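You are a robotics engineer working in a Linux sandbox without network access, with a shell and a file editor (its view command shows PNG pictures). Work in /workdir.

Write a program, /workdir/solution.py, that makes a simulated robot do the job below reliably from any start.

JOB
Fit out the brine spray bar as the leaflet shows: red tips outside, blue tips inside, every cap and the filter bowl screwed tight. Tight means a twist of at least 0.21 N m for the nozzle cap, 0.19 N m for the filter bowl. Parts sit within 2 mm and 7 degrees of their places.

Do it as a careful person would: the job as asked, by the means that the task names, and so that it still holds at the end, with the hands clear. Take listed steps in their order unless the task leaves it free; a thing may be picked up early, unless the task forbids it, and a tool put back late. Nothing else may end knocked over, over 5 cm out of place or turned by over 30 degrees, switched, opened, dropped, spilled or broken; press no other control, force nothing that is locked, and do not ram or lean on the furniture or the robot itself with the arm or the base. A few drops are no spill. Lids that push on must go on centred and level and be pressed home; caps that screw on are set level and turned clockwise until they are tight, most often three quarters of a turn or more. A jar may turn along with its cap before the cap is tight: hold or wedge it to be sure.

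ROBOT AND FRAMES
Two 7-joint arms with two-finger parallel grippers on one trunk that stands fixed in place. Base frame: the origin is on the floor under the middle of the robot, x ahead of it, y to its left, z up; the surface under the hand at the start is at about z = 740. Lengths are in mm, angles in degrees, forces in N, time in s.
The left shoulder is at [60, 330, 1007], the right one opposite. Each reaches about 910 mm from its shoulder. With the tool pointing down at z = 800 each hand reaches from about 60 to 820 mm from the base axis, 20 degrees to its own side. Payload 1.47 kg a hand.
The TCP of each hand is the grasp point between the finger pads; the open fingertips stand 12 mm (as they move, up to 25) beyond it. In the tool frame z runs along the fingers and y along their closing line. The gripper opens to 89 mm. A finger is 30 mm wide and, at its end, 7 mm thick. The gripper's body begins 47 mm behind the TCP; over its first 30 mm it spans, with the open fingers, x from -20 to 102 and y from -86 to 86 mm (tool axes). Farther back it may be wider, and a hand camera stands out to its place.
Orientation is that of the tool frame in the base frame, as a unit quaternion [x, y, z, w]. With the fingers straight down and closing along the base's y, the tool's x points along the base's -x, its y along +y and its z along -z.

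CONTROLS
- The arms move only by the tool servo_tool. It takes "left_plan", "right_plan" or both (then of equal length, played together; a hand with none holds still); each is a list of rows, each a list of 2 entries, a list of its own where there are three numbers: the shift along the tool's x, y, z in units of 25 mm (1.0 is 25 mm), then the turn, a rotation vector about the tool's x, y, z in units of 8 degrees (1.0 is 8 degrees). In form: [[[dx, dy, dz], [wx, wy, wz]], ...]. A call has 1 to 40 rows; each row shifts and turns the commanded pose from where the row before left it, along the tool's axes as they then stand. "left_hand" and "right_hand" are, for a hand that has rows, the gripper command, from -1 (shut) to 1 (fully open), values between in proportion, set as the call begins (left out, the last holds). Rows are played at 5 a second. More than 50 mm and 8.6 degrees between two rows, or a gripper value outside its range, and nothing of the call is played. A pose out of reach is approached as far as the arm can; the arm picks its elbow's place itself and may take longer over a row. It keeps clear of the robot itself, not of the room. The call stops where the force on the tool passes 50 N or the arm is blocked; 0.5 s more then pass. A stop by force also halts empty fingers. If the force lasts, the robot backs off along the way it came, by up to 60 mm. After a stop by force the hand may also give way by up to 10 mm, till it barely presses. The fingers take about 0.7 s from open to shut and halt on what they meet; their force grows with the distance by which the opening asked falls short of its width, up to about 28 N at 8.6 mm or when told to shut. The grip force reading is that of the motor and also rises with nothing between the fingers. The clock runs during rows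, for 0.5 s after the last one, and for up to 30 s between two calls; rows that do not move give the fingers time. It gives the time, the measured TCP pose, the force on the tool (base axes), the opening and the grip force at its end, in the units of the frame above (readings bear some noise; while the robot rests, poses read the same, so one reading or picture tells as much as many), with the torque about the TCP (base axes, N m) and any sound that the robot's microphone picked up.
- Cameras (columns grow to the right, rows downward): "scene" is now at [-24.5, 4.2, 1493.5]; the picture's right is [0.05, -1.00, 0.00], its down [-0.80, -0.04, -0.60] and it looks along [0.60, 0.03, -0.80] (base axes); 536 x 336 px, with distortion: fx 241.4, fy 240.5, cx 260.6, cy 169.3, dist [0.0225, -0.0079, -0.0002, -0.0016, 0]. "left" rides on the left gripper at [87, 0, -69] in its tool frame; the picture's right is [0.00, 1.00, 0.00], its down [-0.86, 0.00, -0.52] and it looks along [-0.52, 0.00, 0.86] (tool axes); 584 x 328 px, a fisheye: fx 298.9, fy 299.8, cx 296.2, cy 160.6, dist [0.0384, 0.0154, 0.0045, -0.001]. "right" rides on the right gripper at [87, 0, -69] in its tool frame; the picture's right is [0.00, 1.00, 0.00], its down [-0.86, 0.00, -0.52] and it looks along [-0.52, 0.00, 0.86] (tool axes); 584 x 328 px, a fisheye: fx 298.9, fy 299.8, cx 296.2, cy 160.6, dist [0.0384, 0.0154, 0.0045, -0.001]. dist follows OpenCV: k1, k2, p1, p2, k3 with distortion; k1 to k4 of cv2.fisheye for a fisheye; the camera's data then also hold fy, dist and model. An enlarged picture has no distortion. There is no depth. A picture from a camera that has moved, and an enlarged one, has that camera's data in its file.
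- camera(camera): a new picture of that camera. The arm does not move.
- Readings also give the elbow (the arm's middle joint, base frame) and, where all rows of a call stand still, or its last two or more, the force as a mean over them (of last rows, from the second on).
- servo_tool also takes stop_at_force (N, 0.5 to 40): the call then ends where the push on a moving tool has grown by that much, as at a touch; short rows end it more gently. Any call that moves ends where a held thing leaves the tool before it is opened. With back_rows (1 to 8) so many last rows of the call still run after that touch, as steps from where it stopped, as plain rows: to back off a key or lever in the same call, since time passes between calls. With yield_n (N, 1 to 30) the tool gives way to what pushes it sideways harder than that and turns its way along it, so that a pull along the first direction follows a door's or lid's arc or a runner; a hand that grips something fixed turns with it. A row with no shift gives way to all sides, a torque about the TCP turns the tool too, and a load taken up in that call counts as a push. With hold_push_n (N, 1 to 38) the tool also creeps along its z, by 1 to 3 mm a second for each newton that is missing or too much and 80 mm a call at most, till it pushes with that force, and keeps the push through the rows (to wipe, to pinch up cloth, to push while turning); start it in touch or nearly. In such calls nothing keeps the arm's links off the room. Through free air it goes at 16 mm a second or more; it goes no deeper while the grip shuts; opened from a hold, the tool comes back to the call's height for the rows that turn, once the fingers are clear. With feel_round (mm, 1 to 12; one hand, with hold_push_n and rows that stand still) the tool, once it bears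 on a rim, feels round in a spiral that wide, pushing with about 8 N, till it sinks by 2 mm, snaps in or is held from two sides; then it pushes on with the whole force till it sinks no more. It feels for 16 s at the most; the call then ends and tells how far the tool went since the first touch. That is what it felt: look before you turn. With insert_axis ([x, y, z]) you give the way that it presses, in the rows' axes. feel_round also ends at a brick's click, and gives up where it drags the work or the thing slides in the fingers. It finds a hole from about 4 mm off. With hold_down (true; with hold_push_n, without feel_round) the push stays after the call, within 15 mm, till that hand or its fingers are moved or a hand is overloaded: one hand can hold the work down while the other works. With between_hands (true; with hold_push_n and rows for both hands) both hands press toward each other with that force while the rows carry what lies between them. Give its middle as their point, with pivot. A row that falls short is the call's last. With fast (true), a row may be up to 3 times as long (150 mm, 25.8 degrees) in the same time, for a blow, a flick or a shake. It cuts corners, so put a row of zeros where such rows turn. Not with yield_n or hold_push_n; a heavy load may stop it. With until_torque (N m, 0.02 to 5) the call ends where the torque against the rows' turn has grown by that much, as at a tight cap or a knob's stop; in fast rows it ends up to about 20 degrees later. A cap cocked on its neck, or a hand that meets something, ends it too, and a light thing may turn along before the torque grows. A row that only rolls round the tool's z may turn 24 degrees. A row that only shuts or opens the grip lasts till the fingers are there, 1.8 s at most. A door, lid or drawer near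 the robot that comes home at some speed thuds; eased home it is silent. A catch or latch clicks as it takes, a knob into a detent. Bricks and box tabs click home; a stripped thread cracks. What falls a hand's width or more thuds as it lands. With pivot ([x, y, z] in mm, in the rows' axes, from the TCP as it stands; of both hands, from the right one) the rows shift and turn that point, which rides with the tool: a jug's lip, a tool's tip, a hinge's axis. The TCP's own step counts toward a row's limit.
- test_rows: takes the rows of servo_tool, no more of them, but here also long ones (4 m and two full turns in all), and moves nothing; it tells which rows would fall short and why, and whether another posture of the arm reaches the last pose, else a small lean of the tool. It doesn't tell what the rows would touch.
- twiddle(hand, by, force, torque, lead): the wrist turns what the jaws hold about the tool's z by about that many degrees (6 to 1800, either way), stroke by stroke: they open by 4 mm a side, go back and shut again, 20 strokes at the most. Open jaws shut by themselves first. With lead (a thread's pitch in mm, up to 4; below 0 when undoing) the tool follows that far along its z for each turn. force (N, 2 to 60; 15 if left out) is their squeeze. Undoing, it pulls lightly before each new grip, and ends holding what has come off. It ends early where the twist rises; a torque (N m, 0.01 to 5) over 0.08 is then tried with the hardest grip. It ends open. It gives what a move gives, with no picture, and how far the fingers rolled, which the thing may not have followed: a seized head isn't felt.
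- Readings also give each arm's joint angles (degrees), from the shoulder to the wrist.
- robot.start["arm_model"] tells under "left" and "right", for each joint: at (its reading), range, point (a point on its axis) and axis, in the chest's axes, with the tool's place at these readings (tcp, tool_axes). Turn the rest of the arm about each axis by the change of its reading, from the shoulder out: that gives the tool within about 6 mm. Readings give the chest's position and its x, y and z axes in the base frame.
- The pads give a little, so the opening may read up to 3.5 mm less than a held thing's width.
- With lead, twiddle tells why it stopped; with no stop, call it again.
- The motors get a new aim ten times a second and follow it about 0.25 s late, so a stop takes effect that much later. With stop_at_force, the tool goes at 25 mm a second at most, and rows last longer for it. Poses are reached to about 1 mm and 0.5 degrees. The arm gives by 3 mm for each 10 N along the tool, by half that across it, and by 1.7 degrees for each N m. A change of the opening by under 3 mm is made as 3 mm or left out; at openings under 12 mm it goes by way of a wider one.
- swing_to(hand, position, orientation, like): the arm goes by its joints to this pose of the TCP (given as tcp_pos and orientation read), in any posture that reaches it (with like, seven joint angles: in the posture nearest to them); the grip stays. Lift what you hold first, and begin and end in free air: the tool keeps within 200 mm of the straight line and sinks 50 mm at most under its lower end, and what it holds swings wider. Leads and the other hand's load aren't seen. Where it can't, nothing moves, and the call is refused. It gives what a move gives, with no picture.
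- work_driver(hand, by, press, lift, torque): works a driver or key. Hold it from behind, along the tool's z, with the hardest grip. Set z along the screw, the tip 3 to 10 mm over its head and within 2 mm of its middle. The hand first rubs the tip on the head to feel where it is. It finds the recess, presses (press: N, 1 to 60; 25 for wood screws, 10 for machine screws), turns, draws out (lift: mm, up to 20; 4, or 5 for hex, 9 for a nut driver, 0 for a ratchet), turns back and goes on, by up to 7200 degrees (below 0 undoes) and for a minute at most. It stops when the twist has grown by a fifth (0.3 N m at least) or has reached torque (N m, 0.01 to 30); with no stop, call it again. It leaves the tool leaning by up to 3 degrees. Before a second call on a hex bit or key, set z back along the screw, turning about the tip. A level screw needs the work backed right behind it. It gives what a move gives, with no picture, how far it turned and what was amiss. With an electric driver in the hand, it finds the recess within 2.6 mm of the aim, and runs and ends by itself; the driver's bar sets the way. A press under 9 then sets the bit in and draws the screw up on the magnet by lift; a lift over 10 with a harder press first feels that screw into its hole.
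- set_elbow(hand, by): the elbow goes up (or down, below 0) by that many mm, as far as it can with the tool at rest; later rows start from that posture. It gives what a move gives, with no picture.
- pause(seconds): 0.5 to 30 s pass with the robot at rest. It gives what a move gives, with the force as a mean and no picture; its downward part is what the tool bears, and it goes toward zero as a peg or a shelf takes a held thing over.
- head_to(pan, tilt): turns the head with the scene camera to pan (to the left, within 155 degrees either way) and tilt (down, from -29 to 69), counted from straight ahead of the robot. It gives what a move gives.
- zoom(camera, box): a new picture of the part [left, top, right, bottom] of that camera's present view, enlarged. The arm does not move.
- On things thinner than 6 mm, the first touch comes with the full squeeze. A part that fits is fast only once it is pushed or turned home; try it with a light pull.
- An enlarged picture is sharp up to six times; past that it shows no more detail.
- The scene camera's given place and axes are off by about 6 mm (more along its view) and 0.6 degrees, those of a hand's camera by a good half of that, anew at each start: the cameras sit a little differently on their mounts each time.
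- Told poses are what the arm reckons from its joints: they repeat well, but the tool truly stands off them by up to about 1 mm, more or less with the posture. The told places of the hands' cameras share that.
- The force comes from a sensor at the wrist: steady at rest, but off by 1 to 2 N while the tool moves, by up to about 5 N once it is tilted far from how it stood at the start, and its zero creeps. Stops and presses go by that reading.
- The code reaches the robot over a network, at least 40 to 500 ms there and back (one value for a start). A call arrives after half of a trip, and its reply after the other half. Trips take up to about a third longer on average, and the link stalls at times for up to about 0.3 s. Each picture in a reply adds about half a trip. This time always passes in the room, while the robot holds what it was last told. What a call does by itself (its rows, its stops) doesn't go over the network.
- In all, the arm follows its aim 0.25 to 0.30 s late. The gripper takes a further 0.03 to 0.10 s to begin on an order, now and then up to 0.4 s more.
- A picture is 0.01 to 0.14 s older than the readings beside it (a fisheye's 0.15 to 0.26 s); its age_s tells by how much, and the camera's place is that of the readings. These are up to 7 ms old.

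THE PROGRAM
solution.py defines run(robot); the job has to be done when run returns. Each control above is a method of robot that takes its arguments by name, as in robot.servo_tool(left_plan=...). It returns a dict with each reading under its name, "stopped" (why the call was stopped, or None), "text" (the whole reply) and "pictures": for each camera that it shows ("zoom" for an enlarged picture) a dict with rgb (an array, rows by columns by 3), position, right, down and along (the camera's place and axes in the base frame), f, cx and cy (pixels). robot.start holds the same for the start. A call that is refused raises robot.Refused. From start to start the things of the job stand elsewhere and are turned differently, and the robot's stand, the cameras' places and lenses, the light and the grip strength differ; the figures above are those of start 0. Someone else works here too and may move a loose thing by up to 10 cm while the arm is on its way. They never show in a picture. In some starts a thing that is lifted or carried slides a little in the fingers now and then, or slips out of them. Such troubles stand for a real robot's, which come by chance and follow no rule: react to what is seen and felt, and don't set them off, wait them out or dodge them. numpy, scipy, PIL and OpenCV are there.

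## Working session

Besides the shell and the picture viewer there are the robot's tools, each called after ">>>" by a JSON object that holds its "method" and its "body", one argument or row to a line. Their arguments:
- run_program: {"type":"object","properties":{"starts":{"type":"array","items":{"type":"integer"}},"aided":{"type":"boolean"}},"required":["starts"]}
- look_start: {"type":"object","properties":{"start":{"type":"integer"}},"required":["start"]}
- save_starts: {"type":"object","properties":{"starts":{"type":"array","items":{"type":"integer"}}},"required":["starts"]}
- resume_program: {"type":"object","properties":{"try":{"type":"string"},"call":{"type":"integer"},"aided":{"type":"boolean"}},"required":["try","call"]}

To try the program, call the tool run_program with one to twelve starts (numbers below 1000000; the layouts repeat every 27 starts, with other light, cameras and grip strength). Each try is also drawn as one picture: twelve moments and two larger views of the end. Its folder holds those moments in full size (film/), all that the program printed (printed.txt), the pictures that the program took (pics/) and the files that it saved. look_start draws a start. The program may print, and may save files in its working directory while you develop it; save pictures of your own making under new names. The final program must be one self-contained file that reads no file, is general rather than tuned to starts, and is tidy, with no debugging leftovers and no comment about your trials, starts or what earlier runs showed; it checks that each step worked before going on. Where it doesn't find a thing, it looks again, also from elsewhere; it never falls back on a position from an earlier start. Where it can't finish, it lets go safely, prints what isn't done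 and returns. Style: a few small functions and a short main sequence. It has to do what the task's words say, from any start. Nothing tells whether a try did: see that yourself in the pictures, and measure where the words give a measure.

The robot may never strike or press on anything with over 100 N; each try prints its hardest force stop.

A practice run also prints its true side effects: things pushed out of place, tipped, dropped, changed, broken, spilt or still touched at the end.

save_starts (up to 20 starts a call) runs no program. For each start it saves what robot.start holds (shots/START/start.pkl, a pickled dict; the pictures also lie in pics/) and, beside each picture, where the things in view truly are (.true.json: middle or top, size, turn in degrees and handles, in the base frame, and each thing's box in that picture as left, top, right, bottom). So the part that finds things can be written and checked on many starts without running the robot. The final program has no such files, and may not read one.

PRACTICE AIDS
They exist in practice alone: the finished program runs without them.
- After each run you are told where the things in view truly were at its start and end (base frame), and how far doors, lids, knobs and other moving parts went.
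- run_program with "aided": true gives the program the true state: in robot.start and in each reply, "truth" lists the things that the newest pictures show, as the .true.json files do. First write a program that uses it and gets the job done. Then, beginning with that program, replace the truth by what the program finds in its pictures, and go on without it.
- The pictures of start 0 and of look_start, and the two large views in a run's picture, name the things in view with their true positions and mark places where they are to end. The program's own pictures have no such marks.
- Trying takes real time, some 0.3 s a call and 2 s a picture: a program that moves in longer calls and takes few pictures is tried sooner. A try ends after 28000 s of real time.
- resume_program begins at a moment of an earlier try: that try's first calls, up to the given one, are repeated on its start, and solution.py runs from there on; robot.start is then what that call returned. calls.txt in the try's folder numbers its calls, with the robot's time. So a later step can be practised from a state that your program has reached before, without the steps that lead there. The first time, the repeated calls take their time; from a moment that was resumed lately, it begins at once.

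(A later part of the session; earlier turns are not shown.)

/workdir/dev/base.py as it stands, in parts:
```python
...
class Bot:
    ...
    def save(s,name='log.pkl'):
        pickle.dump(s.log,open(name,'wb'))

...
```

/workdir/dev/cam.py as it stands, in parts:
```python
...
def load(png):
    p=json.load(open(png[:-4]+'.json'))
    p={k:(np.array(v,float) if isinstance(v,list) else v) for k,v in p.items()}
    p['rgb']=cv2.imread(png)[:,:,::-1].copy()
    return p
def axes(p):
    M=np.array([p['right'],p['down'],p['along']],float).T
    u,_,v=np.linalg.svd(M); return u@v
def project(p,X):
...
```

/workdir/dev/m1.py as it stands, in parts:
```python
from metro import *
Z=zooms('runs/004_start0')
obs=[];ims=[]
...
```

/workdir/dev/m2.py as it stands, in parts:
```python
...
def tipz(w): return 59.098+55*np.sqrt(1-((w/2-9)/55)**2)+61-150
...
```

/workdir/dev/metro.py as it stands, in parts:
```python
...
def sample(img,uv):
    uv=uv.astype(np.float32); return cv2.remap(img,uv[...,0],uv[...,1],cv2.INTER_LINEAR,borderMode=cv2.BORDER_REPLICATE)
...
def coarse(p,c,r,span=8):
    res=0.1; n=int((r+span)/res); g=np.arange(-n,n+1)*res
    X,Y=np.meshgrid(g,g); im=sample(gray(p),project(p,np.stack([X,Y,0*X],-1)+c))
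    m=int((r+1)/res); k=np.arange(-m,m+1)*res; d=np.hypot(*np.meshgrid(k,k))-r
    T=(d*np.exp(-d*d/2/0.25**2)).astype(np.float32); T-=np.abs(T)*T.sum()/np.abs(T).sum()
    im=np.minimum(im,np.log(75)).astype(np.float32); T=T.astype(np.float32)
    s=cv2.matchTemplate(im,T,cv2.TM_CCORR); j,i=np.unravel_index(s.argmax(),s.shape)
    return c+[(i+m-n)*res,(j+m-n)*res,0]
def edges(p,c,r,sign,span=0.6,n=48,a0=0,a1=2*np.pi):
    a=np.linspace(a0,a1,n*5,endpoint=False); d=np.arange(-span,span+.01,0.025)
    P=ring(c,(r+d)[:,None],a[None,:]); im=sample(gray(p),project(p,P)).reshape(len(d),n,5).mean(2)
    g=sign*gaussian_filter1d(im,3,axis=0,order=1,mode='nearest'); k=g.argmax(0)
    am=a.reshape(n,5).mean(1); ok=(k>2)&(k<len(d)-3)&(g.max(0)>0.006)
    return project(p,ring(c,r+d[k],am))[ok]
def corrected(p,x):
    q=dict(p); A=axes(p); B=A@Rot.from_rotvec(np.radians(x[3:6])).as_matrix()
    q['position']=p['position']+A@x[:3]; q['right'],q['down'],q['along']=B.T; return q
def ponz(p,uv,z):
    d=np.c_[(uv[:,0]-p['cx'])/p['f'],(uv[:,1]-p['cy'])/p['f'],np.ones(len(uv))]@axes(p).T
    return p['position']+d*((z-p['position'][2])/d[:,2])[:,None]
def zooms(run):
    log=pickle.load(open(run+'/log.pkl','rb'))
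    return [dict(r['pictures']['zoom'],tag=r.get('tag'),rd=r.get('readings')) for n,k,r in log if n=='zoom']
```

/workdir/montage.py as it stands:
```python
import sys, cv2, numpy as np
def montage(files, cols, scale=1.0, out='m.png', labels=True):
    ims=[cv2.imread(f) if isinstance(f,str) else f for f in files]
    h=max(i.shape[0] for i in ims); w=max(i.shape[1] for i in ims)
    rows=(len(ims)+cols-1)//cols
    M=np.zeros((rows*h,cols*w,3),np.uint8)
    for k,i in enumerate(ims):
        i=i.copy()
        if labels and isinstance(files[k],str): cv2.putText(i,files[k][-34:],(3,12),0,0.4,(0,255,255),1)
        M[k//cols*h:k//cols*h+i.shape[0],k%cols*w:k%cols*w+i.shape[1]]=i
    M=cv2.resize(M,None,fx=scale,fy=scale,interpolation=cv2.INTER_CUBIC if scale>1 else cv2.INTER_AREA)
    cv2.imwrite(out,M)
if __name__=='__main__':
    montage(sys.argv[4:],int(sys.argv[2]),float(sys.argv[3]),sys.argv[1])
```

View /workdir/v/a.png

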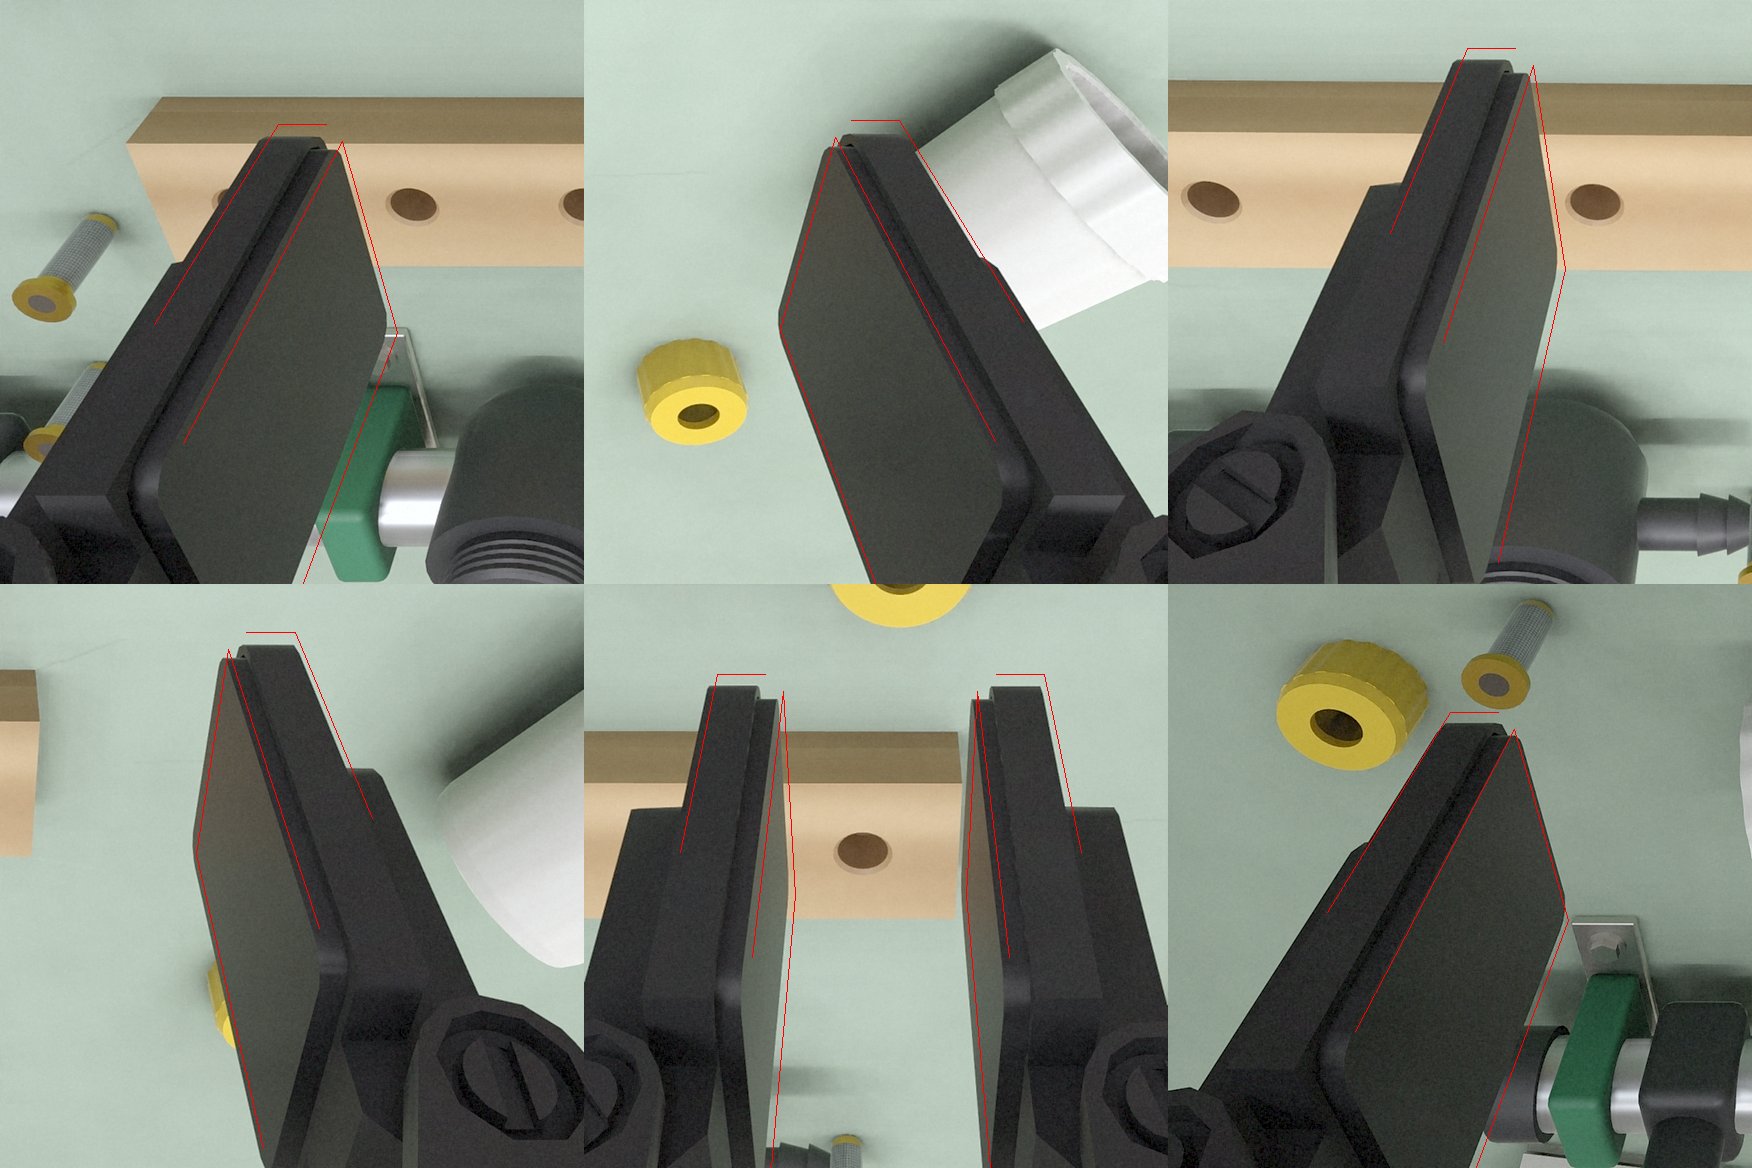

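```bash
cd /workdir; cat > dev/m3.py <<'EOF'
from metro import *
from m2 import tipz
def lines(w,g):
    z=tipz(w); a,b,c,e,f,xx=g
    return [((16+a,w/2+7+b,z-15),(16+a,w/2+7+b,z-4)),((15.2+c,w/2+6.2,z-.8+c),(15.2+c,w/2+2.8,z-.8+c)),((11,w/2+e,z-1.5+f),(-11,w/2+e,z-1.5+f)),((-15+xx,w/2+e,z-6),(-15+xx,w/2+e,z-30))]
def incam(p):
    h=p['tag'].split()[-1]; R=Rot.from_quat(p['rd'][h+'_orientation']).as_matrix()
    return np.r_[R.T@(p['position']-p['rd'][h+'_tcp_pos']),R.T@p['right'],R.T@p['down'],R.T@p['along']]
def find(q,A,B,s,span):
    u=project(q,np.array([A,B])*[1,s,1]); t=u[1]-u[0]; L=np.linalg.norm(t); t/=L; n=np.array([-t[1],t[0]])*s
    k=np.linspace(0,1,60)[:,None]; P=u[0]+k*(u[1]-u[0]); d=np.arange(-span,span+.1,.25)
    uv=P[None]+d[:,None,None]*n
    im=sample(q['rgb'].astype(np.float32).max(2),uv).reshape(len(d),6,10).mean(2)
    g=gaussian_filter1d(im,4,axis=0,order=1,mode='nearest'); lo=gaussian_filter1d(im,4,axis=0)
    g=g*SG; k=g.argmax(0); Pm=P.reshape(6,10,2).mean(1); pts=Pm+d[k][:,None]*n
    ok=(k>4)&(k<len(d)-5)&(g.max(0)>2.0)&(pts>3).all(1)&(pts<580).all(1)
    return pts[ok]
SG=-1
cams=[]
for s in (0,7,11,5):
    Z=zooms(f'runs/007_start{s}')
    for h in('left','right'):
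        m=np.mean([incam(p) for p in Z if p['tag'].endswith(h)],0); L=[]
        for p in Z:
            if p['tag']=='finger '+h:
                q=dict(p,position=m[:3],right=m[3:6],down=m[6:9],along=m[9:],w=p['rd'][h+'_width']); L.append(q)
        cams.append(L); print(s,h,m.round(3)[[0,1,2,9,10,11]])
x=np.zeros(6+48)
for span in (22,8,4,3):
    obs=[]
    for i,L in enumerate(cams):
        for q in L:
            qc=corrected(q,x[6+6*i:12+6*i])
            for s in(-1,1):
                for j,(A,B) in enumerate(lines(q['w'],x[:6])):
                    pts=find(qc,A,B,s,span)
                    if len(pts): obs.append((i,q,s,j,pts))
    def res(x,per=False):
        o=[]
        for i,q,s,j,pts in obs:
            u=project(corrected(q,x[6+6*i:12+6*i]),np.array(lines(q['w'],x[:6])[j])*[1,s,1]); t=u[1]-u[0]; t/=np.linalg.norm(t)
            o.append((pts-u[0])@np.array([-t[1],t[0]])*s)
        if per: return o
        return np.concatenate(o+[(x[6:].reshape(8,6)/[1.5,1.5,1.5,.3,.3,.3]).ravel()*.3,x[:6]*.1])
    x=least_squares(res,x,loss='cauchy',f_scale=max(.3,span/10),max_nfev=12).x
    print(span,len(obs),np.median(np.abs(np.concatenate(res(x,True)))).round(3),x[:6].round(2))
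print(x[6:].reshape(8,6).round(2))
import collections; D=collections.defaultdict(list)
for o,r in zip(obs,res(x,True)): D[(round(o[1]['w']/5)*5,o[2],o[3])]+=list(r)
for k in sorted(D): print(k,len(D[k]),np.median(D[k]).round(2),(1.48*np.median(np.abs(D[k]-np.median(D[k])))).round(2))
np.save('dev/x3.npy',x)
EOF
time python3 dev/m3.py
```

```text
0 left [ 87.301   0.156 -69.6    -0.517  -0.      0.856]
0 right [ 87.864   0.282 -69.087  -0.517   0.      0.856]
7 left [ 86.101  -0.107 -69.55   -0.516  -0.      0.857]
7 right [ 8.5504e+01 -6.7000e-02 -6.9189e+01 -5.1600e-01 -0.0000e+00  8.5700e-01]
11 left [ 8.6406e+01  5.6200e-01 -6.9621e+01 -5.1800e-01 -1.0000e-03  8.5500e-01]
11 right [ 8.6205e+01  1.0980e+00 -6.9298e+01 -5.1700e-01 -1.0000e-03  8.5600e-01]
5 left [ 8.7165e+01  3.1000e-02 -6.9563e+01 -5.1800e-01  1.0000e-03  8.5500e-01]
5 right [ 8.7481e+01  1.2000e-01 -6.9214e+01 -5.1800e-01  1.0000e-03  8.5500e-01]
22 12 2.184 [-0.04  0.07  0.36 -0.15  0.11 -0.12]
8 12 0.09 [-0.15 -0.07  0.47 -0.25  0.27 -0.28]
4 9 0.042 [-0.15 -0.1   0.83 -0.22  0.35 -0.19]
3 8 0.015 [-0.07 -0.12  1.23 -0.36  0.69  0.34]
[[ 0.77  0.16  0.09 -0.01  0.07 -0.01]
 [ 0.32 -0.07 -0.04  0.01  0.03 -0.01]
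 [ 0.    0.   -0.   -0.   -0.    0.  ]
 [-0.    0.24 -0.04 -0.02 -0.   -0.01]
 [ 1.62  0.05  0.02 -0.    0.04 -0.04]
 [ 0.74 -0.04 -0.03  0.    0.04 -0.02]
 [-0.84  0.1  -0.16 -0.01 -0.06  0.01]
 [ 0.    0.    0.   -0.   -0.   -0.  ]]
(20, -1, 3) 2 -0.01 0.05
(20, 1, 0) 1 -0.0 0.0
(20, 1, 3) 1 0.0 0.0
(55, -1, 2) 1 0.0 0.0
(55, -1, 3) 2 -0.0 0.05
(55, 1, 3) 3 0.0 0.02
(90, -1, 1) 1 0.0 0.0
real	0m17.341s
user	0m18.646s
sys	0m0.096s
```

```bash
cd /workdir; sed -i 's/^SG=-1/SG=1/' dev/m3.py; time python3 dev/m3.py | tail -n +9
```

```text
22 119 1.173 [-0.3  -0.32 -0.41 -0.12  0.28 -0.25]
8 122 0.269 [-0.88 -0.07 -0.57 -0.02  0.75 -0.45]
4 116 0.14 [-1.03 -0.05 -0.66  0.    0.78 -0.65]
3 117 0.052 [-1.03 -0.05 -0.66  0.    0.78 -0.66]
[[ 0.22  0.7   1.41 -0.08  0.15 -0.02]
 [ 0.12 -0.07 -0.02  0.04  0.12 -0.12]
 [-0.47  0.05  0.17 -0.03 -0.07 -0.01]
 [ 1.69 -0.62 -2.2   0.05 -0.37 -0.07]
 [ 0.9  -0.44 -0.25  0.27  0.29 -0.17]
 [ 0.26 -2.47  0.96  0.2   0.27 -0.2 ]
 [ 0.58  1.4  -1.89 -0.13  0.4  -0.14]
 [-0.03 -0.11  0.14  0.24  0.02  0.04]]
(20, -1, 0) 28 -0.01 0.03
(20, -1, 1) 24 -0.01 0.2
(20, -1, 2) 24 -0.02 0.03
(20, -1, 3) 24 0.01 0.06
(20, 1, 0) 28 -0.04 0.34
(20, 1, 1) 28 -0.01 0.01
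(20, 1, 2) 24 0.12 0.52
(20, 1, 3) 28 0.21 0.3
(55, -1, 0) 34 -0.01 0.33
(55, -1, 1) 24 -0.03 0.04
(55, -1, 2) 24 -0.01 0.03
(55, -1, 3) 18 -0.03 0.3
(55, 1, 0) 28 0.22 0.07
(55, 1, 1) 28 -0.01 0.03
(55, 1, 2) 24 -0.22 0.05
(55, 1, 3) 26 -0.16 0.2
(90, -1, 0) 28 -0.02 0.36
(90, -1, 1) 24 -0.01 0.04
(90, -1, 2) 30 -0.0 0.04
(90, -1, 3) 23 -0.01 0.02
(90, 1, 0) 28 -0.1 0.18
(90, 1, 1) 25 0.03 0.04
(90, 1, 2) 29 0.01 0.03
(90, 1, 3) 30 0.07 0.14
real	0m27.165s
user	0m30.617s
sys	0m0.096s
```

```bash
cd /workdir; python3 - <<'EOF'
s=open('dev/m3.py').read()
s=s.replace("for span in (22,8,4,3):","for span in (25,12,6,4,3):")
s=s.replace("    x=least_squares(res,x,loss='cauchy',f_scale=max(.3,span/10),max_nfev=12).x","""    own=np.concatenate([[o[0]]*len(o[4]) for o in obs]); n=len(own)
    for it in range(6):
        r=res(x); J=np.zeros((len(r),54))
        for k in range(6):
            d=np.zeros(54); d[k]=1e-4; J[:,k]=(res(x+d)-r)/1e-4
            d=np.zeros(54); d[6+k::6]=1e-4; c=(res(x+d)-r)/1e-4
            for i in range(8): J[:n,6+6*i+k]=c[:n]*(own==i); J[n+6*i+k,6+6*i+k]=c[n+6*i+k]
        sc=max(.15,span/(1+it)/6); wt=np.ones(len(r)); wt[:n]=1/np.sqrt(1+(r[:n]/sc)**2)
        x=x-np.linalg.lstsq(J*wt[:,None],r*wt,rcond=None)[0]""")
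s=s.replace("*.3,x[:6]*.1]","*.1,x[:6]*.02]")
open('dev/m3.py','w').write(s)
EOF
time python3 dev/m3.py | tail -n +9
```

```text
25 126 0.16 [-2.33 -0.05 -1.99  0.   -0.59 -1.94]
12 154 0.11 [-1.19 -0.04 -0.95  0.01  0.3  -0.8 ]
6 155 0.059 [-1.14 -0.04 -0.88  0.01  0.4  -0.75]
4 152 0.028 [-1.24 -0.05 -1.02  0.01  0.23 -0.86]
3 152 0.014 [-1.35 -0.05 -1.13  0.01  0.12 -0.97]
[[ 0.21  1.23  1.03 -0.12  0.15 -0.02]
 [-2.36  0.51 -4.48  0.51 -0.19 -1.7 ]
 [-3.11  2.62  6.23 -0.11  0.05  0.08]
 [ 1.55 -0.37 -2.49 -0.14 -0.31 -0.08]
 [ 1.1  -3.8   5.17 -0.04  0.19 -0.18]
 [ 0.27 -1.82  0.54  0.23  0.26 -0.2 ]
 [ 0.53  1.77 -2.22 -0.26  0.41 -0.14]
 [ 3.41  1.69  4.54 -0.71 -0.64  2.09]]
(20, -1, 0) 36 -0.0 0.03
(20, -1, 1) 39 -0.0 0.08
(20, -1, 2) 35 -0.0 0.02
(20, -1, 3) 27 -0.0 0.01
(20, 1, 0) 36 -0.0 0.76
(20, 1, 1) 36 -0.0 0.01
(20, 1, 2) 35 0.24 0.38
(20, 1, 3) 34 0.0 0.38
(55, -1, 0) 40 0.0 0.35
(55, -1, 1) 36 -0.01 0.01
(55, -1, 2) 36 -0.01 0.01
(55, -1, 3) 22 -0.0 0.03
(55, 1, 0) 36 0.01 0.03
(55, 1, 1) 39 -0.0 0.0
(55, 1, 2) 36 -0.01 0.19
(55, 1, 3) 32 -0.0 0.03
(90, -1, 0) 39 -0.24 0.38
(90, -1, 1) 36 -0.0 0.02
(90, -1, 2) 37 -0.01 0.02
(90, -1, 3) 20 0.0 0.35
(90, 1, 0) 36 0.0 0.33
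(90, 1, 1) 38 -0.0 0.02
(90, 1, 2) 40 -0.0 0.01
(90, 1, 3) 34 0.01 0.01
real	0m23.447s
user	0m26.129s
sys	0m0.090s
```

```bash
cd /workdir; python3 - <<'EOF'
s=open('dev/m3.py').read()
s=s.replace("pts=Pm+d[k][:,None]*n","kk=np.clip(k,1,len(d)-2); c=np.arange(6); sub=0.5*(g[kk-1,c]-g[kk+1,c])/np.minimum(g[kk-1,c]-2*g[kk,c]+g[kk+1,c],-1e-9); pts=Pm+(d[k]+.25*np.clip(sub,-1,1))[:,None]*n")
s=s.replace("x=np.zeros(6+48)\nfor span in (25,12,6,4,3):","""x=np.zeros(6+48); x[:6]=[-1,0,-.8,0,.5,-.5]
G=np.stack(np.meshgrid(*[np.arange(-9,9.1,.75)]*3),-1).reshape(-1,3)
for i,L in enumerate(cams):
    sc=np.zeros(len(G))
    for q in L:
        B=np.clip((cv2.GaussianBlur(q['rgb'].max(2).astype(np.float32),(0,0),2)-50)/40,0,1)
        for s in (-1,1):
            for A,E in lines(q['w'],x[:6]):
                P=(np.array(A)+np.linspace(0,1,5)[:,None]*(np.array(E)-A))*[1,s,1]
                u=project(q,P); t=u[-1]-u[0]; t/=np.linalg.norm(t); n=np.array([-t[1],t[0]])*s
                if not ((u>0)&(u<584)).all(): continue
                u=project(q,P[None]-(G@axes(q).T)[:,None])
                sc+=(sample(B,u+6*n)-sample(B,u-6*n)).sum(1)
    x[6+6*i:9+6*i]=G[sc.argmax()]; print(G[sc.argmax()],sc.max())
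for span in (12,6,4,3):""")
open('dev/m3.py','w').write(s)
EOF
time python3 dev/m3.py | tail -n +9
```

```text
[0.75 0.75 0.75] 103.03984534740448
[-5.25  0.    0.  ] 106.51444125175476
[-3.    2.25  6.  ] 101.1326835155487
[ 0.75 -0.75 -3.  ] 94.01608136296272
[ 1.5  -4.5   5.25] 97.21814522147179
[ 0.75 -3.    0.75] 107.52565503120422
[ 1.5   1.5  -2.25] 106.61258065700531
[ 3.   -3.    5.25] 103.04715752601624
12 191 0.111 [-1.82 -0.05 -1.59  0.   -0.33 -1.43]
6 191 0.105 [-1.82 -0.06 -1.59  0.   -0.31 -1.44]
4 190 0.101 [-1.83 -0.06 -1.59  0.   -0.3  -1.44]
3 190 0.1 [-1.83 -0.06 -1.58  0.   -0.3  -1.44]
[[ 0.3   1.88  0.92 -0.1   0.11 -0.01]
 [-5.16  0.55 -0.16 -0.2  -0.08  0.08]
 [-3.07  3.31  6.13 -0.08  0.03  0.08]
 [ 1.61  0.29 -2.59 -0.12 -0.33 -0.08]
 [ 1.12 -3.1   5.06 -0.    0.18 -0.18]
 [ 0.23 -1.21  0.46  0.22  0.28 -0.2 ]
 [ 0.52  2.39 -2.31 -0.27  0.42 -0.14]
 [ 2.43 -1.38  4.95  0.19  0.38  0.26]]
(20, -1, 0) 48 -0.02 0.15
(20, -1, 1) 48 0.07 0.13
(20, -1, 2) 47 0.05 0.13
(20, -1, 3) 33 0.06 0.12
(20, 1, 0) 48 -0.04 0.31
(20, 1, 1) 48 0.03 0.08
(20, 1, 2) 46 0.08 0.31
(20, 1, 3) 36 0.08 0.32
(55, -1, 0) 48 0.05 0.17
(55, -1, 1) 48 -0.04 0.06
(55, -1, 2) 48 -0.06 0.13
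(55, -1, 3) 31 -0.05 0.06
(55, 1, 0) 48 0.12 0.14
(55, 1, 1) 48 -0.03 0.06
(55, 1, 2) 48 -0.12 0.11
(55, 1, 3) 40 -0.11 0.18
(90, -1, 0) 47 0.0 0.23
(90, -1, 1) 48 -0.02 0.07
(90, -1, 2) 48 0.04 0.17
(90, -1, 3) 30 0.07 0.22
(90, 1, 0) 47 -0.16 0.2
(90, 1, 1) 48 0.02 0.13
(90, 1, 2) 48 0.05 0.12
(90, 1, 3) 33 0.08 0.12
real	0m19.970s
user	0m22.472s
sys	0m0.066s
```

```bash
cd /workdir; cat > dev/m4.py <<'EOF'
from metro import *
x3=np.load('dev/x3.npy'); xc=x3[6:12].copy()
Z=zooms('runs/004_start0')
def cor(p,g):
    x=xc.copy(); x[:3]+=g[0]*np.array([0,-.856,-.517])+g[1]*np.array([1,0,0])+g[2]*np.array([0,-.517,.856]); return corrected(p,x)
obs=[]
for p in Z:
    if p['tag'] not in('nozzle','head'): continue
    q=cor(p,[1.3,0,0])
    c,r=(np.array([600,25,816.]),8.05) if p['tag']=='nozzle' else (np.array([600,120,802.]),14.4)
    c=coarse(q,c,r,6); uv=edges(q,c,r,1); print(p['tag'],c,len(uv))
    obs.append((p,uv))
def res(x,per=False):
    o=[]
    for p,uv in obs:
        k=3 if p['tag']=='nozzle' else 7
        P=ponz(cor(p,[x[0],x[1],0]),uv,x[k+2]); o.append(np.linalg.norm(P[:,:2]-x[k:k+2],axis=1)-x[k+3])
    return o if per else np.concatenate(o)
s=least_squares(res,[1.3,0,0,600,25,816,8.05,600,120,802,14.5],loss='soft_l1',f_scale=.05)
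np.set_printoptions(suppress=True)
print(s.x.round(2)); print([(1.48*np.median(np.abs(o))).round(2) for o in res(s.x,True)])
x=s.x
for p,uv in obs:
    k=3 if p['tag']=='nozzle' else 7
    P=ponz(cor(p,[x[0],x[1],0]),uv,x[k+2]); f=least_squares(lambda c:np.linalg.norm(P[:,:2]-c[:2],axis=1)-c[2],x[[k,k+1,k+3]],loss='soft_l1',f_scale=.05); print(f.x.round(2),np.median(np.abs(f.fun)).round(3))
EOF
python3 dev/m4.py
```

```text
nozzle [601.8  25.  816. ] 48
nozzle [601.5  24.9 816. ] 44
nozzle [601.8  24.9 816. ] 48
nozzle [599.4  27.5 816. ] 44
nozzle [597.8  27.  816. ] 44
nozzle [601.   26.7 816. ] 46
head [600.  119.9 802. ] 27
head [601.  120.1 802. ] 48
head [598.7 122.8 802. ] 36
head [597.5 121.8 802. ] 48
[  3.35   0.11   0.65 599.29  25.07 816.56   8.08 598.91 120.14 802.72
  14.56]
[np.float64(0.07), np.float64(0.33), np.float64(0.06), np.float64(0.09), np.float64(0.28), np.float64(0.1), np.float64(2.14), np.float64(0.05), np.float64(0.45), np.float64(0.07)]
[599.3   25.13   8.13] 0.017
[599.2   25.     7.93] 0.06
[599.31  25.03   8.07] 0.017
[599.37  25.06   8.11] 0.026
[599.3   25.21   8.13] 0.191
[599.22  25.06   8.09] 0.031
[597.72 120.05  14.07] 0.142
[598.96 120.14  14.59] 0.014
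[598.79 120.6   14.62] 0.012
[598.94 120.09  14.58] 0.012
```

```bash
cd /workdir; python3 - <<'EOF'
s=open('dev/m3.py').read()
s=s.replace("for s in (0,7,11,5):\n    Z=zooms(f'runs/007_start{s}')","for s in (4000,7,11,5):\n    Z=zooms(f'runs/007_start{s%1000}')\n    if s==4000: Z=[dict(p,tag='finger left') for p in zooms('runs/004_start0') if p['tag'].startswith('finger')]+[p for p in Z if p['tag'].endswith('right')]")
s=s.replace("np.save('dev/x3.npy',x)","np.save('dev/x3b.npy',x)")
open('dev/m3b.py','w').write(s)
EOF
python3 dev/m3b.py | sed -n '1p;20,23p'
```

```text
4000 left [ 87.167   0.304 -69.617  -0.516   0.      0.856]
3 196 0.11 [-1.84 -0.04 -1.58  0.01 -0.29 -1.44]
[[ 0.08  1.9   0.77 -0.06  0.11 -0.03]
 [-5.17  0.56 -0.17 -0.19 -0.08  0.08]
 [-3.09  3.29  6.12 -0.09  0.04  0.08]
```

```bash
cd /workdir; cat > dev/m5.py <<'EOF'
from metro import *
x3=np.load('dev/x3.npy'); xc=x3[6:12].copy()
Z=zooms('runs/004_start0')
def cor(p,g=(3.35,.1,0)):
    x=xc.copy(); x[:3]+=g[0]*np.array([0,-.856,-.517])+g[1]*np.array([1,0,0])+g[2]*np.array([0,-.517,.856]); return corrected(p,x)
O=np.array([599.2,120.1,740.5])
def W(P): P=np.asarray(P,float); return O+np.stack([P[...,1],-P[...,0],P[...,2]],-1)
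def box(u0,u1,v,z0,z1):
    c=[(u,s,z) for u in(u0,u1) for s in(-v,v) for z in(z0,z1)]
    return [[c[i],c[j]] for i in range(8) for j in range(i) if bin(i^j).count('1')==1]
a=np.linspace(0,2*np.pi,40)
def zc(u,r,z): return [np.c_[u+r*np.cos(a),r*np.sin(a),z+0*a]]
def uc(u,r,z): return [np.c_[u+0*a,r*np.cos(a),z+r*np.sin(a)]]
H=32
L=zc(0,27,50)+zc(0,27,10)+zc(0,21,62)+uc(-55,6,H)+uc(-27,6,H)+[[(-55,s,H),(-27,s,H)] for s in(-6,6)]+[[(20,s,H),(365,s,H)] for s in(-12.5,12.5)]+uc(365,15,H)+uc(379,15,H)
for u in (95,170,245,320): L+=box(u-14,u+14,17,H-17,H+17)+zc(u,11,76)+zc(u,10,49)
for u in (52,207.5,350): L+=box(u-7,u+7,18,2,H+18)+box(u-9,u+9,42,0,2)
ims=[]
for p in [p for p in Z if p['tag']=='bar']+[p for p in Z if p['tag']=='wide'][3:5]:
    q=cor(p); im=(255*(p['rgb'][:,:,::-1]/255)**.6).astype(np.uint8).copy()
    for l in L: cv2.polylines(im,[(project(q,W(l))*16).astype(np.int32)],False,(0,0,255),1,cv2.LINE_AA,4)
    ims.append(im)
montage(ims,3,1.1,'v/a.png')
EOF
python3 dev/m5.py
```

```text
(no output)
```

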